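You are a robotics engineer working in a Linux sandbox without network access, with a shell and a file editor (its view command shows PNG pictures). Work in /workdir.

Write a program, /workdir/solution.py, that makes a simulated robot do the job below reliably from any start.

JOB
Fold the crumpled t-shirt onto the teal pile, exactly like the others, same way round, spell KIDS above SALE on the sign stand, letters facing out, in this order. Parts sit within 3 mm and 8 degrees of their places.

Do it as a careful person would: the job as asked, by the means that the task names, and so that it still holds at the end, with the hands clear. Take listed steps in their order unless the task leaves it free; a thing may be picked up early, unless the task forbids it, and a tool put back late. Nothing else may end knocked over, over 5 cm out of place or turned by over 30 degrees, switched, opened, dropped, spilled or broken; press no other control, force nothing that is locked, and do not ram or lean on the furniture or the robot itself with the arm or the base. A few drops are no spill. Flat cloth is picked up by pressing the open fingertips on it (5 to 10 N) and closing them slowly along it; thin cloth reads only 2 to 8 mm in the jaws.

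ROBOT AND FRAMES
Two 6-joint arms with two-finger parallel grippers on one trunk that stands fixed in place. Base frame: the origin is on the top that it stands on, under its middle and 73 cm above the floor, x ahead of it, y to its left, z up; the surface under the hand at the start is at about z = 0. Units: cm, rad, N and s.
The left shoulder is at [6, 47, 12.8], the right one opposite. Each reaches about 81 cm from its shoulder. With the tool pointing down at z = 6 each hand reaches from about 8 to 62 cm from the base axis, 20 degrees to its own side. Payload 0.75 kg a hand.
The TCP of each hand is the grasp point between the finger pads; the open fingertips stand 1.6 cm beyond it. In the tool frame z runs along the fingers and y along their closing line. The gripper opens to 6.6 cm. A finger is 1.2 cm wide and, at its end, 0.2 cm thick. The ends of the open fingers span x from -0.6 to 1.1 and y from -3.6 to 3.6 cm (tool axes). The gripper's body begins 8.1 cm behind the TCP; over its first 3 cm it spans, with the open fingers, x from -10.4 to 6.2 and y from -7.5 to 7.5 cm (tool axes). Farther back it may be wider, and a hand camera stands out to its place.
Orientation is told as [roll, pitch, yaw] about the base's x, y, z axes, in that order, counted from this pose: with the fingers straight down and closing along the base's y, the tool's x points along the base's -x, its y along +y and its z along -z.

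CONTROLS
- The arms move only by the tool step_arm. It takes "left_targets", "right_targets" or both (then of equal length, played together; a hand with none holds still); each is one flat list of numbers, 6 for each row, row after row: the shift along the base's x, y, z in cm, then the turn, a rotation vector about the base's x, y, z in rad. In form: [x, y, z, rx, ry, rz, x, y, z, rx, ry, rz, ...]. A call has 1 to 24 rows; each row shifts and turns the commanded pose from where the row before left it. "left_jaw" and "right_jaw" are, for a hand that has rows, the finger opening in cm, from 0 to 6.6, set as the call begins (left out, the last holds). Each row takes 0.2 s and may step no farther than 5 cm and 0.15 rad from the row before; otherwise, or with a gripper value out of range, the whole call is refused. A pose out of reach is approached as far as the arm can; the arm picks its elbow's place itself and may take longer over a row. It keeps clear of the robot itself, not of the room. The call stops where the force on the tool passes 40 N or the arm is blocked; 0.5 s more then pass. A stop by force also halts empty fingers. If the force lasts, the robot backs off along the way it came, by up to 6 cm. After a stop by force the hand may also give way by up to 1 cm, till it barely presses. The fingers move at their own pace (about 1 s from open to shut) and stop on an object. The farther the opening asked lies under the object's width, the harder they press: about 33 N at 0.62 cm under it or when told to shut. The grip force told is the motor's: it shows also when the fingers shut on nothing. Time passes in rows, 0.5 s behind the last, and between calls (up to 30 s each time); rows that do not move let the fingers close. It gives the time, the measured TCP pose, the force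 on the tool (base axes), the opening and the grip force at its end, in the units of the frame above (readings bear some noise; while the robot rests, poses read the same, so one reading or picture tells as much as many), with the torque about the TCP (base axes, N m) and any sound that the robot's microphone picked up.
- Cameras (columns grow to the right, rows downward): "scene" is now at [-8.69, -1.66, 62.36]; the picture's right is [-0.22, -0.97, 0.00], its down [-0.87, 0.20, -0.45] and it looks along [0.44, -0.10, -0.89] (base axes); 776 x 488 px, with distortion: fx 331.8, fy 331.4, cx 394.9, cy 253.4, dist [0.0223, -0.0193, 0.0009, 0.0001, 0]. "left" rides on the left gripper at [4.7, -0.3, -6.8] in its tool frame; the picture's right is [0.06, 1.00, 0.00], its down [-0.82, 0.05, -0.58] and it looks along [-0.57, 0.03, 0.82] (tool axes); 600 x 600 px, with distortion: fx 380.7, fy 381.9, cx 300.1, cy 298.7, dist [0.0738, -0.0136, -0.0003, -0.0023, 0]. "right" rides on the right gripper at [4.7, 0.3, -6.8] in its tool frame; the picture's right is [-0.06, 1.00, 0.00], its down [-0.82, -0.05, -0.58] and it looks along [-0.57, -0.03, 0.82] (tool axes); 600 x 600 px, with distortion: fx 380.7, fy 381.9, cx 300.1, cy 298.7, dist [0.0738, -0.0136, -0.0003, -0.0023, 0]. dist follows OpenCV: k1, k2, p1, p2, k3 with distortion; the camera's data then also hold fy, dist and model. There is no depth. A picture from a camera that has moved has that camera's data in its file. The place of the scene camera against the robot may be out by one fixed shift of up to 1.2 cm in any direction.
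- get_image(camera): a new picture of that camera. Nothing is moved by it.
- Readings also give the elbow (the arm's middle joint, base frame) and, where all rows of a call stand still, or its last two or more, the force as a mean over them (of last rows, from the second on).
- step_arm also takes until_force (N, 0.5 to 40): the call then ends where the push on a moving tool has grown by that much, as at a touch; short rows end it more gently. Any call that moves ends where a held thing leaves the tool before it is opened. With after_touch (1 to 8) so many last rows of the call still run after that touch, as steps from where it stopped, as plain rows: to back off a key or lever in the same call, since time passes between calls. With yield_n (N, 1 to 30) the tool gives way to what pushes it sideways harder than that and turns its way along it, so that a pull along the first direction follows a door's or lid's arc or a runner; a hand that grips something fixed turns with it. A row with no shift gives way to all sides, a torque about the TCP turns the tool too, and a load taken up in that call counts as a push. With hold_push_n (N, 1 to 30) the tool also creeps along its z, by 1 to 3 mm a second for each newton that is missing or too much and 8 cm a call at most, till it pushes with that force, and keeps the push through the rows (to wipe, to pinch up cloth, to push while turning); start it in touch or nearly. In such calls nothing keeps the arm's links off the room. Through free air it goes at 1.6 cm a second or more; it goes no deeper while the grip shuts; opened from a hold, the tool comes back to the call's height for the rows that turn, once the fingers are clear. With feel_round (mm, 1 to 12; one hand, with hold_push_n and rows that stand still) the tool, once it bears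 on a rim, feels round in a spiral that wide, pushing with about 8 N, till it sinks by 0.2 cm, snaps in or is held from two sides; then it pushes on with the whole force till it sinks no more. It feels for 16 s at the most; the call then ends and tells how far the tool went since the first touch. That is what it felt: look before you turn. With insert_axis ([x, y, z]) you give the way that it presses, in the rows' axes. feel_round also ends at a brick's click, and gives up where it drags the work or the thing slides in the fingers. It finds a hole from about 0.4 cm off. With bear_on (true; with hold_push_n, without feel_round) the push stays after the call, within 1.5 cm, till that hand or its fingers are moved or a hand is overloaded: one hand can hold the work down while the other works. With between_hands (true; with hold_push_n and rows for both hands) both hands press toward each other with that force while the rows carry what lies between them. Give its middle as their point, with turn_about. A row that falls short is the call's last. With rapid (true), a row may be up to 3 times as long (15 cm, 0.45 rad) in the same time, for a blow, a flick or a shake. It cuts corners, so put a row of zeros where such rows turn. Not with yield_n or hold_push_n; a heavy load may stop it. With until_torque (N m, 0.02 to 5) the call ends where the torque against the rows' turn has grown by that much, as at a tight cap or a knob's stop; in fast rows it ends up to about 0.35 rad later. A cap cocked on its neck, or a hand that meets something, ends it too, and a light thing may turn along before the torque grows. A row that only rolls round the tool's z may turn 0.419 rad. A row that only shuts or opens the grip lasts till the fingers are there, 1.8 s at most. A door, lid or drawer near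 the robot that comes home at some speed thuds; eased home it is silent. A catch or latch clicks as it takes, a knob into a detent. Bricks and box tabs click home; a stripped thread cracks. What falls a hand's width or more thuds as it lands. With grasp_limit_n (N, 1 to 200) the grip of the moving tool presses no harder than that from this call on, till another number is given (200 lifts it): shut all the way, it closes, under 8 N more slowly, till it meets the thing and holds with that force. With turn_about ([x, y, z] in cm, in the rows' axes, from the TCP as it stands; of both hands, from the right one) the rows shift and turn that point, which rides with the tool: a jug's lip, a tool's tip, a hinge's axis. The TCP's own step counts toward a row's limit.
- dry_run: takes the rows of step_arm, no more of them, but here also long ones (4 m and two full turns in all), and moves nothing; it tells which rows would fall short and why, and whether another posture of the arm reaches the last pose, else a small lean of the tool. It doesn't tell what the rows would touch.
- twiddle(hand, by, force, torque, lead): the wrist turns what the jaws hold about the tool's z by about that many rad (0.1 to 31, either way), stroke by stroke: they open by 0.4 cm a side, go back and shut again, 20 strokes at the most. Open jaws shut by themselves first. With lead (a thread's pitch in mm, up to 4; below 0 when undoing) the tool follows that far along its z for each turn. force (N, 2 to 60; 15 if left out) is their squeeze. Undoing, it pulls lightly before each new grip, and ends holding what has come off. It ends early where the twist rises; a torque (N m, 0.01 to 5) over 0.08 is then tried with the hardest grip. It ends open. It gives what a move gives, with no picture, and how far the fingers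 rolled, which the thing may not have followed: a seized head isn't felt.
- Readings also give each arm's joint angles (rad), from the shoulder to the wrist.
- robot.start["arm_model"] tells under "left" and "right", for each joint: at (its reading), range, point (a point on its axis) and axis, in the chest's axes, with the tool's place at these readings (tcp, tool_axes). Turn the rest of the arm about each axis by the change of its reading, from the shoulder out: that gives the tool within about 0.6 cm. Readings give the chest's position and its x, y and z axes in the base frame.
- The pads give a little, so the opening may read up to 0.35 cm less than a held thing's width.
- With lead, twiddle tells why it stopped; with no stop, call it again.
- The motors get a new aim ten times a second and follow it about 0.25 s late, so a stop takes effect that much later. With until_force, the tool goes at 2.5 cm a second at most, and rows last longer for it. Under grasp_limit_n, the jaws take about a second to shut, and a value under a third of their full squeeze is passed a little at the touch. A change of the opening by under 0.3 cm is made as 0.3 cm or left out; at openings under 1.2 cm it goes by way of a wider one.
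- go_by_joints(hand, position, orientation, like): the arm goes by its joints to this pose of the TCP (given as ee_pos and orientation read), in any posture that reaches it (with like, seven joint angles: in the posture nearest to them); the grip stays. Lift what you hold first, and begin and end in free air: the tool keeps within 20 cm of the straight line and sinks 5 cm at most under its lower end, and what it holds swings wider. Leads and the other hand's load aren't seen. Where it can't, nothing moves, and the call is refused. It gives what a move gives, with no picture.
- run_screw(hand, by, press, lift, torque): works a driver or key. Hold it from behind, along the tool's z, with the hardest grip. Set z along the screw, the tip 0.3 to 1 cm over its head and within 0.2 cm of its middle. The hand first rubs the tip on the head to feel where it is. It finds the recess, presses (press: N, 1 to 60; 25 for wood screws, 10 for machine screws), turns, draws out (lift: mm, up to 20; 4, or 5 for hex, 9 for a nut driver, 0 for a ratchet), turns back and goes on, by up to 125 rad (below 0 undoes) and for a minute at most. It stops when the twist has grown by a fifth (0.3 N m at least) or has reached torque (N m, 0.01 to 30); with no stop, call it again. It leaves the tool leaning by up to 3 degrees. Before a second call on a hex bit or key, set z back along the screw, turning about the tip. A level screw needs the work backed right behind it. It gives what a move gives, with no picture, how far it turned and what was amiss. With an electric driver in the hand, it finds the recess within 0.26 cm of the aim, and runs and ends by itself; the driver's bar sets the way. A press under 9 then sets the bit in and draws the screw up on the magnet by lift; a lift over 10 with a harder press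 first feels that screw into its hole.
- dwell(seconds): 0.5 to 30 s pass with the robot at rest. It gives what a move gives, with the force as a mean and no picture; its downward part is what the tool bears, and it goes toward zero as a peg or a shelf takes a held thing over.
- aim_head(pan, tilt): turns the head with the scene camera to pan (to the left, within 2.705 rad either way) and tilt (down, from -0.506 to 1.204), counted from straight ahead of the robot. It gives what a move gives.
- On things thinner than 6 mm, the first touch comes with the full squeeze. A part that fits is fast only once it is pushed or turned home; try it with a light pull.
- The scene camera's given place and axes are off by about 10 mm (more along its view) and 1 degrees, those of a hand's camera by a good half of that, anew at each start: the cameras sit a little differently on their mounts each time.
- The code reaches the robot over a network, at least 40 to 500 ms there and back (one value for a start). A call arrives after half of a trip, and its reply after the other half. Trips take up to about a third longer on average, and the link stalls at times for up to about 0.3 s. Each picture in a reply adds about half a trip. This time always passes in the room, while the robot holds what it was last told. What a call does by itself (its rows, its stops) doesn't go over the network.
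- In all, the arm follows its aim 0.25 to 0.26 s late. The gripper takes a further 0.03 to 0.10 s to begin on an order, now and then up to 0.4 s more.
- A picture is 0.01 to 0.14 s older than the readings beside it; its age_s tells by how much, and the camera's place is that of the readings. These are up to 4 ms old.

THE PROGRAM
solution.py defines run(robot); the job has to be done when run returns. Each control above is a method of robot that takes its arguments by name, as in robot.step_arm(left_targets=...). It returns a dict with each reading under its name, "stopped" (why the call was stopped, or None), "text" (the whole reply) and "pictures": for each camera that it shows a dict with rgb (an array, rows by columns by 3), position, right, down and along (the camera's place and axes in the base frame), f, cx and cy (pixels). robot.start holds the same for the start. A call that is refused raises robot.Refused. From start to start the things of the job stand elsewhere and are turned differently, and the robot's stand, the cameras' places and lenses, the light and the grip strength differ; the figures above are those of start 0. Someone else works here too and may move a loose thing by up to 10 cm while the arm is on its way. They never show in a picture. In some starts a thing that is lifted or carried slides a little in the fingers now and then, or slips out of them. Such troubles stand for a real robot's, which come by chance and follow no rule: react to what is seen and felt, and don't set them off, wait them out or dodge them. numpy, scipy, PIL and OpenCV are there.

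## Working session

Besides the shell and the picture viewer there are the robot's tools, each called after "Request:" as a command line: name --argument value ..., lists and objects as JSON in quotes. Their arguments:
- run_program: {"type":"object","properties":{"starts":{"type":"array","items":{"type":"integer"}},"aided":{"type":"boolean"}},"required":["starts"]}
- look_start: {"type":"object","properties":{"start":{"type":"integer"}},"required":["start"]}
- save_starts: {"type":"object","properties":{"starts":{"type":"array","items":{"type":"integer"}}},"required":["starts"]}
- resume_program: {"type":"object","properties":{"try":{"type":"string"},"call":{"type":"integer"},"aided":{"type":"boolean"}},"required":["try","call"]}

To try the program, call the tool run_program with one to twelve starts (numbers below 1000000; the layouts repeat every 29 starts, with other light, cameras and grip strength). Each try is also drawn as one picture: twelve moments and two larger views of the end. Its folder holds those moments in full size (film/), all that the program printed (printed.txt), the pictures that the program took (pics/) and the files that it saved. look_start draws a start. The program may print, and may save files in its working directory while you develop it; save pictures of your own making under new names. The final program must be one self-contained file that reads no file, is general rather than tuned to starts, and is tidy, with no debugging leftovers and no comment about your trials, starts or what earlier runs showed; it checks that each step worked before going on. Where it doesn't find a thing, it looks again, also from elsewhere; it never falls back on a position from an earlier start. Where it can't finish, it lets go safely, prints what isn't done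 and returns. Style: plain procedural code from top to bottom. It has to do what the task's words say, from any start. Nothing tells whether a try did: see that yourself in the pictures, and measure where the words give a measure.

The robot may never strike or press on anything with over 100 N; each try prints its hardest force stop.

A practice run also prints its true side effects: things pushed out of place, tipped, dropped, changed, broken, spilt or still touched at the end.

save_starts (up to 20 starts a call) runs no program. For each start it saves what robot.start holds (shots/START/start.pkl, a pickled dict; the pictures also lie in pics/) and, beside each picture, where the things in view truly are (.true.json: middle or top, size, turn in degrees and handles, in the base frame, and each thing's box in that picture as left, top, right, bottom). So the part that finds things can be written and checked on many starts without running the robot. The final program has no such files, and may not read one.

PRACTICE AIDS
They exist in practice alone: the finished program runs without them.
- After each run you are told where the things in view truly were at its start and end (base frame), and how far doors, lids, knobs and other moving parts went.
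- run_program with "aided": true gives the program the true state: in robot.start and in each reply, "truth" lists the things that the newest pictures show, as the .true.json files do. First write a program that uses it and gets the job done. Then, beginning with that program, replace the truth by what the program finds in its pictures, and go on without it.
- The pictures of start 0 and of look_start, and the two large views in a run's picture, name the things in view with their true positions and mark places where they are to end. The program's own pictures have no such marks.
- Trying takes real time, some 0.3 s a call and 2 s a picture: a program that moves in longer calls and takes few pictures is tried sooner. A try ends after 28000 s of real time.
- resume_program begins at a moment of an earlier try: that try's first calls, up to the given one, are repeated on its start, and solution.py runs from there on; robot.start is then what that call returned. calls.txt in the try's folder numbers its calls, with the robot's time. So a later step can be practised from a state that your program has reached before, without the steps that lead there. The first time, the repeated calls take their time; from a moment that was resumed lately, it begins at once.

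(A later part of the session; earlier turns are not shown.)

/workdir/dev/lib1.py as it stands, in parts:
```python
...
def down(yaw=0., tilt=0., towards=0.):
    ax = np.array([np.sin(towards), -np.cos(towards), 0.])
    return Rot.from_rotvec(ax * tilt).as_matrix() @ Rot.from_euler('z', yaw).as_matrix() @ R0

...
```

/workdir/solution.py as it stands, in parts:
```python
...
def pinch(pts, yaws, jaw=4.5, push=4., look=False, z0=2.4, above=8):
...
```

```bash
mkdir -p /workdir/src; cd /workdir
cat > src/a_motion.py <<'EOF'
import re
import cv2
import numpy as np
from scipy.ndimage import binary_fill_holes, map_coordinates
from scipy.optimize import least_squares, minimize
from scipy.spatial.transform import Rotation as Rot

# Lengths are in cm and angles in rad. A hand's pose is (x, y, z, roll, lean x, lean y):
# the roll about the fingers, and the way in which the fingers lean from straight down.
LEFT, RIGHT = HANDS = ('left', 'right')
SIDE = {LEFT: 1, RIGHT: -1}
OTHER = {LEFT: RIGHT, RIGHT: LEFT}
SHOULDER = {h: np.array([6., 47. * SIDE[h], 12.8]) for h in HANDS}
DOWN = np.diag([-1., 1., -1.])
PI = np.pi
OPEN = 6.6
S = {}


# ---------------------------------------------------------------- geometry

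def wrap(angle, period=2 * PI):
    return (angle + period / 2) % period - period / 2


def unit(angle):
    return np.array([np.cos(angle), np.sin(angle)])


def bearing(v):
    return np.arctan2(v[1], v[0])


def turned(points, angle):
    return np.asarray(points, float) @ np.array([unit(angle), unit(angle + PI / 2)])


def norm(v):
    return np.linalg.norm(v, axis=-1)


# ---------------------------------------------------------------- moving the arms

def tool_axes(roll, lean):
    return (Rot.from_rotvec([lean[1], -lean[0], 0]) * Rot.from_euler('z', roll)).as_matrix() @ DOWN


def azimuth(hand, point):
    return bearing(np.asarray(point[:2]) - SHOULDER[hand][:2])


def roll_for(hand, point, closing):
    """The roll nearest to the arm's own at which the fingers close along a bearing."""
    return azimuth(hand, point) + wrap(closing - PI / 2 - azimuth(hand, point), PI)


def measured(hand):
    point = np.array(S['reading'][hand + '_ee_pos'], float)
    axes = Rot.from_euler('xyz', S['reading'][hand + '_orientation']).as_matrix() @ DOWN
    lean = unit(bearing(axes[:, 2])) * np.arccos(np.clip(-axes[2, 2], -1, 1))
    roll = -bearing((tool_axes(0, lean).T @ axes)[:, 0])
    near = S['aim'][hand][3] if hand in S['aim'] else azimuth(hand, point)
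    return np.r_[point, near + wrap(roll - near), lean]


def width(hand):
    return S['reading'][hand + '_width']


def within_reach(hand, point, lean):
    fingers = tool_axes(0, lean)[:, 2]
    wrist = point - 20 * fingers - SHOULDER[hand]
    span = norm(wrist)
    if not 14 < span < 58.3:
        return False
    slope = np.arcsin(wrist[2] / span) - np.arccos((span ** 2 + 30 ** 2 - 30.6 ** 2) / (60 * span))
    return np.r_[unit(bearing(wrist)) * np.cos(slope), np.sin(slope)] @ fingers > np.cos(2.05)


def reachable(hand, pose):
    """The pose, leaned just enough to keep the wrist off the trunk and within reach."""
    pose = np.array(pose, float)
    for _ in range(40):
        wrist = pose[:3] - 20 * tool_axes(0, pose[4:])[:, 2]
        if wrist[0] > 7.8 + .235 * abs(wrist[1] - SHOULDER[hand][1]):
            break
        pose[4] -= .02
    for more in np.arange(0, 2.3, .025):
        lean = pose[4:] + more * unit(azimuth(hand, pose))
        if within_reach(hand, pose[:3], lean):
            return np.r_[pose[:4], lean]
    return pose


def rows_of(track):
    axes = Rot.from_matrix([tool_axes(p[3], p[4:]) for p in track])
    return np.c_[np.diff(track[:, :3], axis=0), (axes[1:] * axes[:-1].inv()).as_rotvec()]


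def plan(ways, step):
    """Cuts each hand's way into poses one row apart, the hands keeping in time."""
    tracks = {h: S['aim'][h][None] for h in ways}
    for goals in zip(*ways.values()):
        ends = {}
        for h, goal in zip(ways, goals):
            ends[h] = reachable(h, np.r_[goal, [tracks[h][-1, 3], 0, 0][len(goal) - 3:]])
        count = max(int(norm(ends[h][:3] - tracks[h][-1, :3]) / step) + 1 for h in ways)
        for _ in range(12):
            legs = {h: np.linspace(tracks[h][-1], ends[h], count + 1) for h in ways}
            for h in ways:
                for pose in legs[h][1:-1]:
                    pose[:] = reachable(h, pose)
            turn = max(norm(rows_of(legs[h])[:, 3:]).max() for h in ways)
            if turn < .145:
                break
            count = max(count + 1, int(count * turn / .145))
        tracks = {h: np.r_[tracks[h], legs[h][1:]] for h in ways}
    return tracks


def send(rows, jaw=None, **options):
    for h in rows:
        options[h + '_targets'] = [float(v) for v in np.ravel(rows[h])]
        if jaw is not None:
            options[h + '_jaw'] = jaw
    S['reading'] = S['robot'].step_arm(**options)
    return S['reading']


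def follow(ways, step=4.5, jaw=None, detours=5, **options):
    """Takes the hands through their poses. False where they were stopped or fell short."""
    tracks = plan(ways, step)
    last = len(next(iter(tracks.values()))) - 1
    for first in range(0, last, 24):
        reply = send({h: rows_of(tracks[h][first:first + 25]) for h in ways}, jaw, **options)
        short = re.search(r'as far as the arm can: row (\d+)', reply['text'])
        if reply['stopped'] or short:
            S['aim'].update({h: measured(h) for h in ways})
            done = first + int(short[1]) if short else last
            if reply['stopped'] or done >= last or not detours:
                return False
            rest = {h: tracks[h][min(done + 2, last):] for h in ways}
            return follow(rest, 4.99, jaw, detours - 1, **options)
    S['aim'].update({h: tracks[h][-1] for h in ways})
    return True


def move(hand, *poses, **options):
    return follow({hand: poses}, **options)


def hold(hands, rows=1, jaw=None, **options):
    return send({h: np.zeros((rows, 6)) for h in hands}, jaw, **options)


def settle(hands, within=.3, tries=2):
    """Makes up for the sag and the friction of the joints."""
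    for _ in range(tries):
        miss = {h: np.clip(S['aim'][h][:3] - measured(h)[:3], -2.5, 2.5) for h in hands}
        if max(norm(m) for m in miss.values()) > within:
            send({h: np.r_[miss[h], 0, 0, 0] for h in hands})


def rise(hands, height, **options):
    return follow({h: [S['aim'][h] + [0, 0, max(0, height - S['aim'][h][2]), 0, 0, 0]] for h in hands}, **options)


def park(hands=HANDS):
    """Takes the hands out of the head camera's view of the table."""
    if min(S['aim'][h][2] for h in hands) < 15:
        rise(hands, 16)
    follow({h: [(24, 44 * SIDE[h], 32, 0)] for h in hands})
EOF
cat > src/b_see.py <<'EOF'


# ---------------------------------------------------------------- pictures

def look(camera):
    view = dict(S['robot'].get_image(camera=camera)['pictures'][camera])
    view['at'] = np.array(view['position'], float)
    view['axes'] = np.array([view['right'], view['down'], view['along']], float)
    return corrected(view, S['fix'].get(camera, np.zeros(6)))


def corrected(view, fix):
    """The view with its camera shifted and turned, both in the camera's own axes."""
    return dict(view, at=view['at'] + fix[:3] @ view['axes'], axes=Rot.from_rotvec(fix[3:]).as_matrix() @ view['axes'])


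def project(view, points):
    local = (np.asarray(points, float) - view['at']) @ view['axes'].T
    x, y = (local[..., i] / np.maximum(local[..., 2], .1) for i in (0, 1))
    k1, k2, p1, p2, _ = view.get('dist', np.zeros(5))
    r2 = np.minimum(x * x + y * y, 2.5)
    radial = 1 + k1 * r2 + k2 * r2 * r2
    u = x * radial + 2 * p1 * x * y + p2 * (r2 + 2 * x * x)
    v = y * radial + p1 * (r2 + 2 * y * y) + 2 * p2 * x * y
    return np.stack([view['f'] * u + view['cx'], view.get('fy', view['f']) * v + view['cy']], -1)


def level_grid(xs, ys, z, cell):
    x, y = np.meshgrid(np.arange(*xs, cell), np.arange(*ys, cell), indexing='ij')
    return np.stack([x, y, np.full_like(x, z)], -1)


def sample(view, grid, image=None):
    """What the picture shows at a grid of points."""
    pixels = project(view, grid).astype(np.float32)
    image = np.asarray(view['rgb'] if image is None else image, np.float32)
    return cv2.remap(image, pixels[..., 0], pixels[..., 1], cv2.INTER_LINEAR)
EOF
cat > dev/shim.py <<'EOF'


import builtins, pickle, time
def print(*a):
    with open('log.txt', 'a') as f:
        builtins.print('[%.0f]' % S['reading']['t'], *[np.round(x, 2).tolist() if isinstance(x, (np.ndarray, float)) else x for x in a], file=f)
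log = print
_send = send
def send(rows, jaw=None, **options):
    r = _send(rows, jaw, **options)
    extra = [l for l in r['text'].split('\n') if 'out of reach' in l or 'sound' in l]
    if r['stopped'] or extra:
        log('STOP', r['stopped'], extra, *[measured(h) for h in rows])
    return r
def show(tag, *hs):
    r = S['reading']
    for h in hs:
        log(tag, h, measured(h), 'aim', S['aim'][h][:3], 'F', r[h + '_wrist_force'], 'w', r[h + '_width'])
def truth(*names):
    T = S['robot'].get_image(camera='scene').get('truth') or []
    for t in T:
        if t['name'] in names:
            log('TRUE', {k: v for k, v in t.items() if k not in ('size', 'box', 'foot_top_z')})
    return T
def init(robot):
    S.update(robot=robot, reading=robot.start, aim={}, fix={})
    S['aim'].update({h: measured(h) for h in HANDS})
EOF
cat > dev/g1.py <<'EOF'

def run(robot):
    init(robot)
    D = []
    def grab(tag, cam):
        r = robot.get_image(camera=cam)
        D.append(dict(tag=tag, cam=cam, pic=r['pictures'][cam], truth=r.get('truth'), r={k: v for k, v in S['reading'].items() if k not in ('pictures', 'text')}))
        return r.get('truth')
    robot.aim_head(pan=0, tilt=.95)
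    park()
    T = grab('park', 'scene')
    for x, w, z in ((52, 10, 14), (52, 10, 6), (36, 12, 16), (15, 12, 16), (15, 12, 6)):
        follow({h: [(x, w * SIDE[h] - 3, z, 0, 0, -.6 * SIDE[h])] for h in HANDS}, jaw=0)
        show('cal', *HANDS)
        if z < 10 or x == 36:
            grab('cal', 'scene')
        if z < 10: rise(HANDS, 16)
    st = [t for t in T if t['name'] == 'sign stand'][0]
    tr = [t for t in T if t['name'] == 'letter tray'][0]
    bl = [t for t in T if t['name'] == 'letter block']
    yaw = np.radians(st['yaw'])
    c = np.array(st['centre'][:2]); t = np.array(tr['centre'][:2])
    roll = roll_for(LEFT, c, yaw + PI / 2)
    follow({LEFT: [(*c, 20, roll)], RIGHT: [(t[0] - 2, t[1], 22, 0)]}, jaw=OPEN)
    grab('high', 'left'); grab('high', 'right')
    follow({LEFT: [(*c, 12, roll)], RIGHT: [(t[0] - 2, t[1], 15, 0, .4, 0)]})
    grab('mid', 'left'); grab('mid', 'right')
    for k, (u, v, z) in enumerate(((-4.8, 2.8, 9.5), (4.8, 2.8, 9.5), (-1.6, -2.8, 8), (4.8, -2.8, 8))):
        b = bl[2 * k]
        p = c + turned([u, v], yaw)
        q = b['centre'][:2]
        follow({LEFT: [(*p, z, roll)], RIGHT: [(*q, 8, roll_for(RIGHT, q, np.radians(b['yaw']) + PI / 2))]}, jaw=4.4)
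        show('before', *HANDS)
        settle(HANDS, .1, 1)
        show('after1', *HANDS)
        settle(HANDS, .1, 1)
        show('after2', *HANDS)
        grab('low', 'left'); grab('low', 'right')
        rise(HANDS, 11)
    park()
    pickle.dump(D, open('data.pkl', 'wb'))
EOF
cat src/a_motion.py src/b_see.py dev/shim.py dev/g1.py > solution.py; python -c "import solution"
```

```text
(no output)
```

Request:
run_program --starts '[0,1,2,3,4,6,10,14,20,22,24,28]' --aided true

```text
start 0: the program ran to its end; ended at 47 s after 44 calls; force stops 0; side effects: none; picture: runs/026_start0/film.png
truly, at the start (base frame, cm): teal t-shirt middle [30.2, 1.9, 3.0], its own corners (two of the hem, then the upper outer ends) [[31.0, -5.2, 0.2], [30.4, 0.3, 0.1], [40.4, 5.5, 0.1], [22.7, -4.1, 0.1]], the middle of its top edge [32.9, 10.6, 0.4], 20% lying open; sign stand middle [34.4, 29.4, 2.7], turned 163.0 degrees; letter block middle [39.9, -30.4, 2.0], turned -87.0 degrees; letter block middle [33.1, -35.6, 2.0], turned -87.0 degrees; letter block middle [39.9, -40.8, 2.0], turned -99.0 degrees; letter block middle [33.1, -25.2, 2.0], turned -83.0 degrees; letter block middle [27.0, -39.8, 1.5], turned -26.0 degrees; letter block middle [39.3, -36.9, 2.0], turned -88.0 degrees; letter block middle [33.1, -30.4, 2.0], turned -99.0 degrees; letter block middle [39.9, -25.2, 2.0], turned -99.0 degrees; letter tray middle [36.5, -33.0, 0.6], turned -90.0 degrees; orange shorts middle [56.7, -37.9, 3.6], its own corners (two of the hem, then the upper outer ends) [[61.5, -41.9, 0.5], [59.5, -30.9, 0.5], [61.8, -29.2, 3.0], [65.8, -42.2, 0.9]], the middle of its top edge [57.5, -29.4, 4.9], 19% lying open; sorting tub middle [56.5, -37.0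, 3.0], turned -90.0 degrees
truly, at the end (base frame, cm): teal t-shirt middle [30.2, 1.9, 3.0], its own corners (two of the hem, then the upper outer ends) [[31.0, -5.2, 0.2], [30.4, 0.3, 0.1], [40.4, 5.5, 0.1], [22.7, -4.1, 0.1]], the middle of its top edge [32.9, 10.6, 0.4], 20% lying open; sign stand middle [34.4, 29.4, 2.7], turned 163.0 degrees; letter block middle [39.9, -30.4, 2.0], turned -87.0 degrees; letter block middle [33.1, -35.6, 2.0], turned -87.0 degrees; letter block middle [39.9, -40.8, 2.0], turned -99.0 degrees; letter block middle [33.1, -25.2, 2.0], turned -83.0 degrees; letter block middle [27.0, -39.8, 1.5], turned -26.0 degrees; letter block middle [39.3, -36.9, 2.0], turned -88.0 degrees; letter block middle [33.1, -30.4, 2.0], turned -99.0 degrees; letter block middle [39.9, -25.2, 2.0], turned -99.0 degrees; folded teal t-shirt middle [33.5, 50.9, 3.1], turned -85.0 degrees; folded teal t-shirt middle [34.0, 50.8, 1.0], turned -86.0 degrees; letter tray middle [36.5, -33.0, 0.6], turned -90.0 degrees; orange shorts middle [56.7, -37.9, 3.6], its own corners (two of the hem, then the upper outer ends) [[61.5, -41.9, 0.5], [59.5, -30.9, 0.5], [61.8, -29.2, 3.0], [65.8, -42.2, 0.9]], the middle of its top edge [57.5, -29.4, 4.9], 19% lying open; sorting tub middle [56.5, -37.0, 3.0], turned -90.0 degrees

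start 1: the program ran to its end; ended at 39 s after 44 calls; force stops 0; side effects: none; picture: runs/026_start1/film.png
truly, at the start (base frame, cm): teal t-shirt middle [30.2, -3.1, 3.0], its own corners (two of the hem, then the upper outer ends) [[31.0, -10.2, 0.2], [30.4, -4.7, 0.1], [40.4, 0.5, 0.1], [22.7, -9.1, 0.1]], the middle of its top edge [32.9, 5.6, 0.4], 20% lying open; sign stand middle [37.5, 26.5, 2.7], turned -90.0 degrees; letter block middle [37.1, -35.7, 2.0], turned -10.0 degrees; letter block middle [33.1, -40.6, 2.0], turned -87.0 degrees; letter block middle [39.9, -45.8, 2.0], turned -99.0 degrees; letter block middle [33.1, -30.2, 2.0], turned -83.0 degrees; letter block middle [25.1, -45.0, 1.5], turned -104.0 degrees; letter block middle [41.1, -34.5, 2.0], turned 168.0 degrees; letter block middle [33.1, -35.4, 2.0], turned -99.0 degrees; letter block middle [39.9, -30.2, 2.0], turned -99.0 degrees; letter tray middle [36.5, -38.0, 0.6], turned -90.0 degrees; orange shorts middle [56.7, -42.9, 3.6], its own corners (two of the hem, then the upper outer ends) [[61.5, -46.9, 0.5], [59.5, -35.9, 0.5], [61.8, -34.2, 3.0], [65.8, -47.2, 0.9]], the middle of its top edge [57.5, -34.4, 4.9], 19% lying open
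truly, at the end (base frame, cm): teal t-shirt middle [30.2, -3.1, 3.0], its own corners (two of the hem, then the upper outer ends) [[31.0, -10.2, 0.2], [30.4, -4.7, 0.1], [40.4, 0.5, 0.1], [22.7, -9.1, 0.1]], the middle of its top edge [32.9, 5.6, 0.4], 20% lying open; sign stand middle [37.5, 26.5, 2.7], turned -90.0 degrees; letter block middle [37.1, -35.7, 2.0], turned -10.0 degrees; letter block middle [33.1, -40.6, 2.0], turned -87.0 degrees; letter block middle [39.9, -45.8, 2.0], turned -99.0 degrees; letter block middle [33.1, -30.2, 2.0], turned -83.0 degrees; letter block middle [25.1, -45.0, 1.5], turned -104.0 degrees; letter block middle [41.1, -34.5, 2.0], turned 168.0 degrees; letter block middle [33.1, -35.4, 2.0], turned -99.0 degrees; letter block middle [39.9, -30.2, 2.0], turned -99.0 degrees; folded teal t-shirt middle [31.4, 46.3, 3.1], turned -88.0 degrees; folded teal t-shirt middle [31.8, 46.0, 1.0], turned -90.0 degrees; letter tray middle [36.5, -38.0, 0.6], turned -90.0 degrees; orange shorts middle [56.7, -42.9, 3.6], its own corners (two of the hem, then the upper outer ends) [[61.5, -46.9, 0.5], [59.5, -35.9, 0.5], [61.8, -34.2, 3.0], [65.8, -47.2, 0.9]], the middle of its top edge [57.5, -34.4, 4.9], 19% lying open; sorting tub middle [56.5, -42.0, 3.0], turned -90.0 degrees

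start 2: the program ran to its end; ended at 60 s after 43 calls; force stops 0; side effects: none; picture: runs/026_start2/film.png
truly, at the start (base frame, cm): teal t-shirt middle [32.8, -4.9, 3.0], its own corners (two of the hem, then the upper outer ends) [[32.0, 2.2, 0.2], [32.6, -3.3, 0.1], [22.6, -8.5, 0.1], [40.3, 1.1, 0.1]], the middle of its top edge [30.1, -13.6, 0.4], 20% lying open; sign stand middle [36.2, 26.0, 2.7], turned -88.0 degrees; letter block middle [38.3, -35.1, 2.0], turned -72.0 degrees; letter block middle [33.1, -40.6, 2.0], turned -87.0 degrees; letter block middle [39.9, -45.8, 2.0], turned -99.0 degrees; letter block middle [33.1, -30.2, 2.0], turned -83.0 degrees; letter block middle [25.9, -41.1, 1.5], turned -35.0 degrees; letter block middle [37.7, -39.8, 2.0], turned 96.0 degrees; letter block middle [33.1, -35.4, 2.0], turned -99.0 degrees; letter block middle [39.9, -30.2, 2.0], turned -99.0 degrees; letter tray middle [36.5, -38.0, 0.6], turned -90.0 degrees; orange shorts middle [56.7, -42.9, 3.6], its own corners (two of the hem, then the upper outer ends) [[61.5, -46.9, 0.5], [59.5, -35.9, 0.5], [61.8, -34.2, 3.0], [65.8, -47.2, 0.9]], the middle of its top edge [57.5, -34.4, 4.9], 19% lying open; sorting tub middle [56.5, -42.0, 3.0], turned -90.0 degrees
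truly, at the end (base frame, cm): teal t-shirt middle [32.8, -4.9, 3.0], its own corners (two of the hem, then the upper outer ends) [[32.0, 2.2, 0.2], [32.6, -3.3, 0.1], [22.6, -8.5, 0.1], [40.3, 1.1, 0.1]], the middle of its top edge [30.1, -13.6, 0.4], 20% lying open; sign stand middle [36.2, 26.0, 2.7], turned -88.0 degrees; letter block middle [40.6, -37.0, 2.0], turned -68.0 degrees; letter block middle [33.1, -40.6, 2.0], turned -87.0 degrees; letter block middle [39.9, -45.8, 2.0], turned -99.0 degrees; letter block middle [33.1, -30.2, 2.0], turned -83.0 degrees; letter block middle [25.9, -41.1, 1.5], turned -35.0 degrees; letter block middle [37.7, -39.8, 2.0], turned 96.0 degrees; letter block middle [33.1, -35.4, 2.0], turned -99.0 degrees; letter block middle [39.9, -30.2, 2.0], turned -99.0 degrees; folded teal t-shirt middle [32.3, 46.3, 3.1], turned -89.0 degrees; folded teal t-shirt middle [32.5, 45.9, 1.0], turned -90.0 degrees; letter tray middle [36.5, -38.0, 0.6], turned -90.0 degrees; orange shorts middle [56.7, -42.9, 3.6], its own corners (two of the hem, then the upper outer ends) [[61.5, -46.9, 0.5], [59.5, -35.9, 0.5], [61.8, -34.2, 3.0], [65.8, -47.2, 0.9]], the middle of its top edge [57.5, -34.4, 4.9], 19% lying open; sorting tub middle [56.5, -42.0, 3.0], turned -90.0 degrees

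start 3: the program ran to its end; ended at 47 s after 45 calls; force stops 0; side effects: none; picture: runs/026_start3/film.png
truly, at the start (base frame, cm): teal t-shirt middle [32.8, -4.9, 3.0], its own corners (two of the hem, then the upper outer ends) [[32.0, 2.2, 0.2], [32.6, -3.3, 0.1], [22.6, -8.5, 0.1], [40.3, 1.1, 0.1]], the middle of its top edge [30.1, -13.6, 0.4], 20% lying open; sign stand middle [36.2, 25.8, 2.7], turned -87.0 degrees; letter block middle [39.9, -35.4, 2.0], turned -87.0 degrees; letter block middle [33.1, -40.6, 2.0], turned -87.0 degrees; letter block middle [39.9, -45.8, 2.0], turned -99.0 degrees; letter block middle [33.1, -30.2, 2.0], turned -83.0 degrees; letter block middle [27.8, -43.1, 1.5], turned -61.0 degrees; letter block middle [39.9, -40.6, 2.0], turned -83.0 degrees; letter block middle [33.1, -35.4, 2.0], turned -99.0 degrees; letter block middle [39.9, -30.2, 2.0], turned -99.0 degrees; folded teal t-shirt middle [31.9, 46.6, 3.1], turned -88.0 degrees; folded teal t-shirt middle [32.3, 46.3, 1.0], turned -89.0 degrees; letter tray middle [36.5, -38.0, 0.6], turned -90.0 degrees; sorting tub middle [56.5, 42.0, 3.0], turned -90.0 degrees; orange shorts middle [56.7, -42.9, 3.6], its own corners (two of the hem, then the upper outer ends) [[61.5, -46.9, 0.5], [59.5, -35.9, 0.5], [61.8, -34.2, 3.0], [65.8, -47.2, 0.9]], the middle of its top edge [57.5, -34.4, 4.9], 19% lying open; sorting tub middle [56.5, -42.0, 3.0], turned -90.0 degrees
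truly, at the end (base frame, cm): teal t-shirt middle [32.8, -4.9, 3.0], its own corners (two of the hem, then the upper outer ends) [[32.0, 2.2, 0.2], [32.6, -3.3, 0.1], [22.6, -8.5, 0.1], [40.3, 1.1, 0.1]], the middle of its top edge [30.1, -13.6, 0.4], 20% lying open; sign stand middle [36.2, 25.8, 2.7], turned -87.0 degrees; letter block middle [39.9, -35.4, 2.0], turned -87.0 degrees; letter block middle [33.1, -40.6, 2.0], turned -87.0 degrees; letter block middle [39.9, -45.8, 2.0], turned -99.0 degrees; letter block middle [33.1, -30.2, 2.0], turned -83.0 degrees; letter block middle [27.8, -43.1, 1.5], turned -61.0 degrees; letter block middle [39.9, -40.6, 2.0], turned -83.0 degrees; letter block middle [33.1, -35.4, 2.0], turned -99.0 degrees; letter block middle [39.9, -30.2, 2.0], turned -99.0 degrees; folded teal t-shirt middle [31.9, 46.6, 3.1], turned -88.0 degrees; folded teal t-shirt middle [32.3, 46.3, 1.0], turned -89.0 degrees; letter tray middle [36.5, -38.0, 0.6], turned -90.0 degrees; orange shorts middle [56.7, -42.9, 3.6], its own corners (two of the hem, then the upper outer ends) [[61.5, -46.9, 0.5], [59.5, -35.9, 0.5], [61.8, -34.2, 3.0], [65.8, -47.2, 0.9]], the middle of its top edge [57.5, -34.4, 4.9], 19% lying open; sorting tub middle [56.5, 42.0, 3.0], turned -90.0 degrees; sorting tub middle [56.5, -42.0, 3.0], turned -90.0 degrees

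start 4: the program ran to its end; ended at 56 s after 45 calls; force stops 0; side effects: none; picture: runs/026_start4/film.png
truly, at the start (base frame, cm): teal t-shirt middle [32.8, -9.9, 3.0], its own corners (two of the hem, then the upper outer ends) [[32.0, -2.8, 0.2], [32.6, -8.3, 0.1], [22.6, -13.5, 0.1], [40.3, -3.9, 0.1]], the middle of its top edge [30.1, -18.6, 0.4], 20% lying open; sign stand middle [35.6, 16.6, 2.7], turned 31.0 degrees; letter block middle [39.9, -40.4, 2.0], turned -87.0 degrees; letter block middle [33.1, -45.6, 2.0], turned -87.0 degrees; letter block middle [39.9, -50.8, 2.0], turned -99.0 degrees; letter block middle [33.1, -35.2, 2.0], turned -83.0 degrees; letter block middle [24.9, -48.5, 1.5], turned 22.0 degrees; letter block middle [37.1, -45.5, 2.0], turned -132.0 degrees; letter block middle [31.6, -40.3, 2.0], turned -120.0 degrees; letter block middle [39.9, -35.2, 2.0], turned -99.0 degrees; folded teal t-shirt middle [32.0, 41.8, 3.1], turned -89.0 degrees; folded teal t-shirt middle [32.3, 41.4, 1.0], turned -90.0 degrees; letter tray middle [36.5, -43.0, 0.6], turned -90.0 degrees; sorting tub middle [59.9, 34.8, 3.0], turned -92.0 degrees; orange shorts middle [56.7, -47.9, 3.6], its own corners (two of the hem, then the upper outer ends) [[61.5, -51.9, 0.5], [59.5, -40.9, 0.5], [61.8, -39.2, 3.0], [65.8, -52.2, 0.9]], the middle of its top edge [57.5, -39.4, 4.9], 19% lying open; sorting tub middle [56.5, -47.0, 3.0], turned -90.0 degrees
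truly, at the end (base frame, cm): teal t-shirt middle [32.8, -9.9, 3.0], its own corners (two of the hem, then the upper outer ends) [[32.0, -2.8, 0.2], [32.6, -8.3, 0.1], [22.6, -13.5, 0.1], [40.3, -3.9, 0.1]], the middle of its top edge [30.1, -18.6, 0.4], 20% lying open; sign stand middle [35.6, 16.6, 2.7], turned 31.0 degrees; letter block middle [39.9, -40.4, 2.0], turned -87.0 degrees; letter block middle [33.1, -45.6, 2.0], turned -87.0 degrees; letter block middle [39.9, -50.8, 2.0], turned -99.0 degrees; letter block middle [33.1, -35.2, 2.0], turned -83.0 degrees; letter block middle [24.9, -48.5, 1.5], turned 22.0 degrees; letter block middle [37.1, -45.5, 2.0], turned -132.0 degrees; letter block middle [31.6, -40.3, 2.0], turned -120.0 degrees; letter block middle [39.9, -35.2, 2.0], turned -99.0 degrees; folded teal t-shirt middle [32.0, 41.8, 3.1], turned -89.0 degrees; folded teal t-shirt middle [32.3, 41.4, 1.0], turned -90.0 degrees; letter tray middle [36.5, -43.0, 0.6], turned -90.0 degrees; orange shorts middle [56.7, -47.9, 3.6], its own corners (two of the hem, then the upper outer ends) [[61.5, -51.9, 0.5], [59.5, -40.9, 0.5], [61.8, -39.2, 3.0], [65.8, -52.2, 0.9]], the middle of its top edge [57.5, -39.4, 4.9], 19% lying open; sorting tub middle [56.5, -47.0, 3.0], turned -90.0 degrees

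start 6: the program ran to its end; ended at 37 s after 43 calls; force stops 0; side effects: none; picture: runs/026_start6/film.png
truly, at the start (base frame, cm): teal t-shirt middle [32.8, -9.9, 3.0], its own corners (two of the hem, then the upper outer ends) [[32.0, -2.8, 0.2], [32.6, -8.3, 0.1], [22.6, -13.5, 0.1], [40.3, -3.9, 0.1]], the middle of its top edge [30.1, -18.6, 0.4], 20% lying open; sign stand middle [33.5, 22.6, 2.7], turned -178.0 degrees; letter block middle [39.9, -40.4, 2.0], turned -87.0 degrees; letter block middle [33.1, -45.6, 2.0], turned -87.0 degrees; letter block middle [39.9, -50.8, 2.0], turned -99.0 degrees; letter block middle [33.1, -35.2, 2.0], turned -83.0 degrees; letter block middle [25.1, -48.3, 1.5], turned 51.0 degrees; letter block middle [39.9, -45.6, 2.0], turned -83.0 degrees; letter block middle [33.1, -40.4, 2.0], turned -99.0 degrees; letter block middle [39.9, -35.2, 2.0], turned -99.0 degrees; folded teal t-shirt middle [31.7, 41.2, 3.1], turned -85.0 degrees; folded teal t-shirt middle [32.1, 41.0, 1.0], turned -87.0 degrees; sorting tub middle [61.2, 32.3, 3.0], turned -95.0 degrees; letter tray middle [36.5, -43.0, 0.6], turned -90.0 degrees
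truly, at the end (base frame, cm): teal t-shirt middle [32.8, -9.9, 3.0], its own corners (two of the hem, then the upper outer ends) [[32.0, -2.8, 0.2], [32.6, -8.3, 0.1], [22.6, -13.5, 0.1], [40.3, -3.9, 0.1]], the middle of its top edge [30.1, -18.6, 0.4], 20% lying open; sign stand middle [33.5, 22.6, 2.7], turned -178.0 degrees; letter block middle [39.9, -40.4, 2.0], turned -87.0 degrees; letter block middle [33.1, -45.6, 2.0], turned -87.0 degrees; letter block middle [39.9, -50.8, 2.0], turned -99.0 degrees; letter block middle [33.1, -35.2, 2.0], turned -83.0 degrees; letter block middle [25.1, -48.3, 1.5], turned 51.0 degrees; letter block middle [39.9, -45.6, 2.0], turned -83.0 degrees; letter block middle [33.1, -40.4, 2.0], turned -99.0 degrees; letter block middle [39.9, -35.2, 2.0], turned -99.0 degrees; folded teal t-shirt middle [31.7, 41.2, 3.1], turned -85.0 degrees; folded teal t-shirt middle [32.1, 41.0, 1.0], turned -87.0 degrees; letter tray middle [36.5, -43.0, 0.6], turned -90.0 degrees; orange shorts middle [56.7, -47.9, 3.6], its own corners (two of the hem, then the upper outer ends) [[61.5, -51.9, 0.5], [59.5, -40.9, 0.5], [61.8, -39.2, 3.0], [65.8, -52.2, 0.9]], the middle of its top edge [57.5, -39.4, 4.9], 19% lying open; sorting tub middle [56.5, -47.0, 3.0], turned -90.0 degrees

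start 10: the program ran to its end; ended at 51 s after 44 calls; force stops 0; side effects: none; picture: runs/026_start10/film.png
truly, at the start (base frame, cm): teal t-shirt middle [30.2, 1.9, 3.0], its own corners (two of the hem, then the upper outer ends) [[31.0, -5.2, 0.2], [30.4, 0.3, 0.1], [40.4, 5.5, 0.1], [22.7, -4.1, 0.1]], the middle of its top edge [32.9, 10.6, 0.4], 20% lying open; sign stand middle [35.3, 30.7, 2.7], turned -79.0 degrees; letter block middle [39.9, -30.4, 2.0], turned -87.0 degrees; letter block middle [33.1, -35.6, 2.0], turned -87.0 degrees; letter block middle [39.9, -40.8, 2.0], turned -99.0 degrees; letter block middle [33.1, -25.2, 2.0], turned -83.0 degrees; letter block middle [25.6, -35.7, 1.5], turned 48.0 degrees; letter block middle [39.9, -35.6, 2.0], turned -83.0 degrees; letter block middle [31.5, -30.7, 2.0], turned -23.0 degrees; letter block middle [39.9, -25.2, 2.0], turned -99.0 degrees; letter tray middle [36.5, -33.0, 0.6], turned -90.0 degrees; orange shorts middle [56.7, -37.9, 3.6], its own corners (two of the hem, then the upper outer ends) [[61.5, -41.9, 0.5], [59.5, -30.9, 0.5], [61.8, -29.2, 3.0], [65.8, -42.2, 0.9]], the middle of its top edge [57.5, -29.4, 4.9], 19% lying open; sorting tub middle [56.5, -37.0, 3.0], turned -90.0 degrees
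truly, at the end (base frame, cm): teal t-shirt middle [30.2, 1.9, 3.0], its own corners (two of the hem, then the upper outer ends) [[31.0, -5.2, 0.2], [30.4, 0.3, 0.1], [40.4, 5.5, 0.1], [22.7, -4.1, 0.1]], the middle of its top edge [32.9, 10.6, 0.4], 20% lying open; sign stand middle [35.3, 30.7, 2.7], turned -79.0 degrees; letter block middle [39.9, -30.4, 2.0], turned -87.0 degrees; letter block middle [33.1, -35.6, 2.0], turned -87.0 degrees; letter block middle [39.9, -40.8, 2.0], turned -99.0 degrees; letter block middle [33.1, -25.2, 2.0], turned -83.0 degrees; letter block middle [25.6, -35.7, 1.5], turned 48.0 degrees; letter block middle [39.9, -35.6, 2.0], turned -83.0 degrees; letter block middle [31.5, -30.7, 2.0], turned -23.0 degrees; letter block middle [39.9, -25.2, 2.0], turned -99.0 degrees; folded teal t-shirt middle [31.9, 52.5, 3.1], turned -89.0 degrees; folded teal t-shirt middle [32.1, 52.0, 1.0], turned -90.0 degrees; letter tray middle [36.5, -33.0, 0.6], turned -90.0 degrees; orange shorts middle [56.7, -37.9, 3.6], its own corners (two of the hem, then the upper outer ends) [[61.5, -41.9, 0.5], [59.5, -30.9, 0.5], [61.8, -29.2, 3.0], [65.8, -42.2, 0.9]], the middle of its top edge [57.5, -29.4, 4.9], 19% lying open; sorting tub middle [56.5, -37.0, 3.0], turned -90.0 degrees

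start 14: the program ran to its end; ended at 40 s after 45 calls; force stops 0; side effects: none; picture: runs/026_start14/film.png
truly, at the start (base frame, cm): teal t-shirt middle [30.2, 1.9, 3.0], its own corners (two of the hem, then the upper outer ends) [[31.0, -5.2, 0.2], [30.4, 0.3, 0.1], [40.4, 5.5, 0.1], [22.7, -4.1, 0.1]], the middle of its top edge [32.9, 10.6, 0.4], 20% lying open; sign stand middle [33.4, 31.4, 2.7], turned -91.0 degrees; letter block middle [39.9, -30.4, 2.0], turned -87.0 degrees; letter block middle [35.4, -36.5, 2.0], turned -107.0 degrees; letter block middle [39.9, -40.8, 2.0], turned -99.0 degrees; letter block middle [33.1, -25.2, 2.0], turned -83.0 degrees; letter block middle [33.1, -40.8, 2.0], turned -83.0 degrees; letter block middle [39.9, -35.6, 2.0], turned -83.0 degrees; letter block middle [36.0, -31.4, 2.0], turned -85.0 degrees; letter block middle [39.9, -25.2, 2.0], turned -99.0 degrees; letter tray middle [36.5, -33.0, 0.6], turned -90.0 degrees; orange shorts middle [56.7, -37.9, 3.6], its own corners (two of the hem, then the upper outer ends) [[61.5, -41.9, 0.5], [59.5, -30.9, 0.5], [61.8, -29.2, 3.0], [65.8, -42.2, 0.9]], the middle of its top edge [57.5, -29.4, 4.9], 19% lying open; sorting tub middle [56.5, -37.0, 3.0], turned -90.0 degrees
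truly, at the end (base frame, cm): teal t-shirt middle [30.2, 1.9, 3.0], its own corners (two of the hem, then the upper outer ends) [[31.0, -5.2, 0.2], [30.4, 0.3, 0.1], [40.4, 5.5, 0.1], [22.7, -4.1, 0.1]], the middle of its top edge [32.9, 10.6, 0.4], 20% lying open; sign stand middle [33.4, 31.4, 2.7], turned -91.0 degrees; letter block middle [39.9, -30.4, 2.0], turned -87.0 degrees; letter block middle [35.4, -36.5, 2.0], turned -107.0 degrees; letter block middle [39.9, -40.8, 2.0], turned -99.0 degrees; letter block middle [33.1, -25.2, 2.0], turned -83.0 degrees; letter block middle [33.1, -40.8, 2.0], turned -83.0 degrees; letter block middle [39.9, -35.6, 2.0], turned -83.0 degrees; letter block middle [36.0, -31.4, 2.0], turned -85.0 degrees; letter block middle [39.9, -25.2, 2.0], turned -99.0 degrees; folded teal t-shirt middle [32.3, 51.3, 3.1], turned -89.0 degrees; folded teal t-shirt middle [32.5, 50.9, 1.0], turned -90.0 degrees; letter tray middle [36.5, -33.0, 0.6], turned -90.0 degrees; orange shorts middle [56.7, -37.9, 3.6], its own corners (two of the hem, then the upper outer ends) [[61.5, -41.9, 0.5], [59.5, -30.9, 0.5], [61.8, -29.2, 3.0], [65.8, -42.2, 0.9]], the middle of its top edge [57.5, -29.4, 4.9], 19% lying open; sorting tub middle [56.5, -37.0, 3.0], turned -90.0 degrees

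start 20: the program ran to its end; ended at 45 s after 44 calls; force stops 0; side effects: none; picture: runs/026_start20/film.png
truly, at the start (base frame, cm): teal t-shirt middle [27.8, -4.9, 3.0], its own corners (two of the hem, then the upper outer ends) [[27.0, 2.2, 0.2], [27.6, -3.3, 0.1], [17.6, -8.5, 0.1], [35.3, 1.1, 0.1]], the middle of its top edge [25.1, -13.6, 0.4], 20% lying open; sign stand middle [32.5, 26.5, 2.7], turned -90.0 degrees; letter block middle [34.9, -35.4, 2.0], turned -87.0 degrees; letter block middle [28.1, -40.6, 2.0], turned -87.0 degrees; letter block middle [34.9, -45.8, 2.0], turned -99.0 degrees; letter block middle [28.1, -30.2, 2.0], turned -83.0 degrees; letter block middle [20.2, -36.5, 1.5], turned 123.0 degrees; letter block middle [34.9, -40.6, 2.0], turned -83.0 degrees; letter block middle [28.1, -35.4, 2.0], turned -99.0 degrees; letter block middle [34.9, -30.2, 2.0], turned -99.0 degrees; letter tray middle [31.5, -38.0, 0.6], turned -90.0 degrees; orange shorts middle [51.7, -42.9, 3.6], its own corners (two of the hem, then the upper outer ends) [[56.5, -46.9, 0.5], [54.5, -35.9, 0.5], [56.8, -34.2, 3.0], [60.8, -47.2, 0.9]], the middle of its top edge [52.5, -34.4, 4.9], 19% lying open; sorting tub middle [51.5, -42.0, 3.0], turned -90.0 degrees
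truly, at the end (base frame, cm): teal t-shirt middle [27.8, -4.9, 3.0], its own corners (two of the hem, then the upper outer ends) [[27.0, 2.2, 0.2], [27.6, -3.3, 0.1], [17.6, -8.5, 0.1], [35.3, 1.1, 0.1]], the middle of its top edge [25.1, -13.6, 0.4], 20% lying open; sign stand middle [32.5, 26.5, 2.7], turned -90.0 degrees; letter block middle [34.9, -35.4, 2.0], turned -87.0 degrees; letter block middle [28.1, -40.6, 2.0], turned -87.0 degrees; letter block middle [34.9, -45.8, 2.0], turned -99.0 degrees; letter block middle [28.1, -30.2, 2.0], turned -83.0 degrees; letter block middle [20.2, -36.5, 1.5], turned 123.0 degrees; letter block middle [34.9, -40.6, 2.0], turned -83.0 degrees; letter block middle [28.1, -35.4, 2.0], turned -99.0 degrees; letter block middle [34.9, -30.2, 2.0], turned -99.0 degrees; folded teal t-shirt middle [29.2, 47.0, 3.1], turned -89.0 degrees; folded teal t-shirt middle [29.5, 46.5, 1.0], turned -90.0 degrees; letter tray middle [31.5, -38.0, 0.6], turned -90.0 degrees; orange shorts middle [51.7, -42.9, 3.6], its own corners (two of the hem, then the upper outer ends) [[56.5, -46.9, 0.5], [54.5, -35.9, 0.5], [56.8, -34.2, 3.0], [60.8, -47.2, 0.9]], the middle of its top edge [52.5, -34.4, 4.9], 19% lying open; sorting tub middle [51.5, -42.0, 3.0], turned -90.0 degrees; sorting tub middle [55.4, 37.7, 3.0], turned -89.0 degrees

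start 22: the program ran to its end; ended at 52 s after 45 calls; force stops 0; side effects: none; picture: runs/026_start22/film.png
truly, at the start (base frame, cm): teal t-shirt middle [30.2, 1.9, 3.0], its own corners (two of the hem, then the upper outer ends) [[31.0, -5.2, 0.2], [30.4, 0.3, 0.1], [40.4, 5.5, 0.1], [22.7, -4.1, 0.1]], the middle of its top edge [32.9, 10.6, 0.4], 20% lying open; sign stand middle [34.1, 31.1, 2.7], turned -95.0 degrees; letter block middle [39.9, -30.7, 2.0], turned -89.0 degrees; letter block middle [32.9, -35.7, 2.0], turned -89.0 degrees; letter block middle [39.5, -41.1, 2.0], turned -101.0 degrees; letter block middle [33.3, -25.3, 2.0], turned -85.0 degrees; letter block middle [26.1, -33.6, 1.5], turned 100.0 degrees; letter block middle [39.7, -35.9, 2.0], turned -85.0 degrees; letter block middle [33.1, -30.5, 2.0], turned -101.0 degrees; letter block middle [40.1, -25.6, 2.0], turned -101.0 degrees; letter tray middle [36.4, -33.2, 0.6], turned -92.0 degrees; orange shorts middle [56.7, -37.9, 3.6], its own corners (two of the hem, then the upper outer ends) [[61.5, -41.9, 0.5], [59.5, -30.9, 0.5], [61.8, -29.2, 3.0], [65.8, -42.2, 0.9]], the middle of its top edge [57.5, -29.4, 4.9], 19% lying open; sorting tub middle [56.5, -37.0, 3.0], turned -90.0 degrees
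truly, at the end (base frame, cm): teal t-shirt middle [30.2, 1.9, 3.0], its own corners (two of the hem, then the upper outer ends) [[31.0, -5.2, 0.2], [30.4, 0.3, 0.1], [40.4, 5.5, 0.1], [22.7, -4.1, 0.1]], the middle of its top edge [32.9, 10.6, 0.4], 20% lying open; sign stand middle [34.1, 31.1, 2.7], turned -95.0 degrees; letter block middle [36.9, -30.2, 2.0], turned -91.0 degrees; letter block middle [32.9, -35.7, 2.0], turned -89.0 degrees; letter block middle [39.5, -41.1, 2.0], turned -101.0 degrees; letter block middle [33.3, -25.3, 2.0], turned -85.0 degrees; letter block middle [26.1, -33.6, 1.5], turned 100.0 degrees; letter block middle [39.7, -35.9, 2.0], turned -85.0 degrees; letter block middle [33.1, -30.5, 2.0], turned -101.0 degrees; letter block middle [40.1, -25.6, 2.0], turned -101.0 degrees; folded teal t-shirt middle [32.3, 51.3, 3.1], turned -89.0 degrees; folded teal t-shirt middle [32.5, 50.9, 1.0], turned -90.0 degrees; letter tray middle [36.4, -33.2, 0.6], turned -92.0 degrees; orange shorts middle [56.7, -37.9, 3.6], its own corners (two of the hem, then the upper outer ends) [[61.5, -41.9, 0.5], [59.5, -30.9, 0.5], [61.8, -29.2, 3.0], [65.8, -42.2, 0.9]], the middle of its top edge [57.5, -29.4, 4.9], 19% lying open; sorting tub middle [56.5, -37.0, 3.0], turned -90.0 degrees

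start 24: the program ran to its end; ended at 49 s after 45 calls; force stops 0; side effects: none; picture: runs/026_start24/film.png
truly, at the start (base frame, cm): teal t-shirt middle [32.8, -9.9, 3.0], its own corners (two of the hem, then the upper outer ends) [[32.0, -2.8, 0.2], [32.6, -8.3, 0.1], [22.6, -13.5, 0.1], [40.3, -3.9, 0.1]], the middle of its top edge [30.1, -18.6, 0.4], 20% lying open; sign stand middle [35.5, 20.9, 2.7], turned -5.0 degrees; letter block middle [39.1, -38.9, 2.0], turned -85.0 degrees; letter block middle [32.4, -44.3, 2.0], turned -85.0 degrees; letter block middle [39.4, -49.3, 2.0], turned -97.0 degrees; letter block middle [32.1, -33.9, 2.0], turned -81.0 degrees; letter block middle [32.6, -49.5, 2.0], turned -81.0 degrees; letter block middle [39.2, -44.1, 2.0], turned -81.0 degrees; letter block middle [34.4, -38.5, 2.0], turned 129.0 degrees; letter block middle [38.9, -33.7, 2.0], turned -97.0 degrees; folded teal t-shirt middle [32.5, 41.0, 3.1], turned -82.0 degrees; letter tray middle [35.7, -41.6, 0.6], turned -88.0 degrees; folded teal t-shirt middle [33.0, 41.1, 1.0], turned -84.0 degrees; orange shorts middle [56.7, -47.9, 3.6], its own corners (two of the hem, then the upper outer ends) [[61.5, -51.9, 0.5], [59.5, -40.9, 0.5], [61.8, -39.2, 3.0], [65.8, -52.2, 0.9]], the middle of its top edge [57.5, -39.4, 4.9], 19% lying open; sorting tub middle [56.5, -47.0, 3.0], turned -90.0 degrees; sorting tub middle [62.4, 32.4, 3.0], turned -92.0 degrees
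truly, at the end (base frame, cm): teal t-shirt middle [32.8, -9.9, 3.0], its own corners (two of the hem, then the upper outer ends) [[32.0, -2.8, 0.2], [32.6, -8.3, 0.1], [22.6, -13.5, 0.1], [40.3, -3.9, 0.1]], the middle of its top edge [30.1, -18.6, 0.4], 20% lying open; sign stand middle [35.5, 20.9, 2.7], turned -5.0 degrees; letter block middle [39.1, -38.9, 2.0], turned -85.0 degrees; letter block middle [32.4, -44.3, 2.0], turned -85.0 degrees; letter block middle [39.4, -49.3, 2.0], turned -97.0 degrees; letter block middle [32.1, -33.9, 2.0], turned -81.0 degrees; letter block middle [32.6, -49.5, 2.0], turned -81.0 degrees; letter block middle [39.2, -44.1, 2.0], turned -81.0 degrees; letter block middle [34.4, -38.5, 2.0], turned 129.0 degrees; letter block middle [38.9, -33.7, 2.0], turned -97.0 degrees; folded teal t-shirt middle [32.5, 41.0, 3.1], turned -82.0 degrees; folded teal t-shirt middle [33.0, 41.1, 1.0], turned -84.0 degrees; letter tray middle [35.7, -41.6, 0.6], turned -88.0 degrees; orange shorts middle [56.7, -47.9, 3.6], its own corners (two of the hem, then the upper outer ends) [[61.5, -51.9, 0.5], [59.5, -40.9, 0.5], [61.8, -39.2, 3.0], [65.8, -52.2, 0.9]], the middle of its top edge [57.5, -39.4, 4.9], 19% lying open; sorting tub middle [56.5, -47.0, 3.0], turned -90.0 degrees

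start 28: the program ran to its end; ended at 38 s after 45 calls; force stops 0; side effects: none; picture: runs/026_start28/film.png
truly, at the start (base frame, cm): teal t-shirt middle [30.2, -8.1, 3.0], its own corners (two of the hem, then the upper outer ends) [[31.0, -15.2, 0.2], [30.4, -9.7, 0.1], [40.4, -4.5, 0.1], [22.7, -14.1, 0.1]], the middle of its top edge [32.9, 0.6, 0.4], 20% lying open; sign stand middle [33.4, 18.8, 2.7], turned -150.0 degrees; letter block middle [37.6, -39.9, 2.0], turned 37.0 degrees; letter block middle [35.9, -44.8, 2.0], turned 63.0 degrees; letter block middle [39.9, -50.8, 2.0], turned -99.0 degrees; letter block middle [33.1, -35.2, 2.0], turned -83.0 degrees; letter block middle [24.8, -49.8, 1.5], turned -142.0 degrees; letter block middle [39.9, -45.6, 2.0], turned -83.0 degrees; letter block middle [33.1, -40.4, 2.0], turned -99.0 degrees; letter block middle [39.9, -35.2, 2.0], turned -99.0 degrees; folded teal t-shirt middle [33.2, 40.6, 3.1], turned -92.0 degrees; folded teal t-shirt middle [33.4, 39.9, 1.0], turned -93.0 degrees; sorting tub middle [60.1, 34.8, 3.0], turned -94.0 degrees; letter tray middle [36.5, -43.0, 0.6], turned -90.0 degrees; orange shorts middle [56.7, -47.9, 3.6], its own corners (two of the hem, then the upper outer ends) [[61.5, -51.9, 0.5], [59.5, -40.9, 0.5], [61.8, -39.2, 3.0], [65.8, -52.2, 0.9]], the middle of its top edge [57.5, -39.4, 4.9], 19% lying open; sorting tub middle [56.5, -47.0, 3.0], turned -90.0 degrees
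truly, at the end (base frame, cm): teal t-shirt middle [30.2, -8.1, 3.0], its own corners (two of the hem, then the upper outer ends) [[31.0, -15.2, 0.2], [30.4, -9.7, 0.1], [40.4, -4.5, 0.1], [22.7, -14.1, 0.1]], the middle of its top edge [32.9, 0.6, 0.4], 20% lying open; sign stand middle [33.4, 18.8, 2.7], turned -150.0 degrees; letter block middle [37.6, -39.9, 2.0], turned 37.0 degrees; letter block middle [35.9, -44.8, 2.0], turned 63.0 degrees; letter block middle [39.9, -50.8, 2.0], turned -99.0 degrees; letter block middle [33.1, -35.2, 2.0], turned -83.0 degrees; letter block middle [24.8, -49.8, 1.5], turned -142.0 degrees; letter block middle [39.9, -45.6, 2.0], turned -83.0 degrees; letter block middle [33.1, -40.4, 2.0], turned -99.0 degrees; letter block middle [39.9, -35.2, 2.0], turned -99.0 degrees; folded teal t-shirt middle [33.2, 40.6, 3.1], turned -92.0 degrees; folded teal t-shirt middle [33.4, 39.9, 1.0], turned -93.0 degrees; letter tray middle [36.5, -43.0, 0.6], turned -90.0 degrees; orange shorts middle [56.7, -47.9, 3.6], its own corners (two of the hem, then the upper outer ends) [[61.5, -51.9, 0.5], [59.5, -40.9, 0.5], [61.8, -39.2, 3.0], [65.8, -52.2, 0.9]], the middle of its top edge [57.5, -39.4, 4.9], 19% lying open; sorting tub middle [56.5, -47.0, 3.0], turned -90.0 degrees
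```

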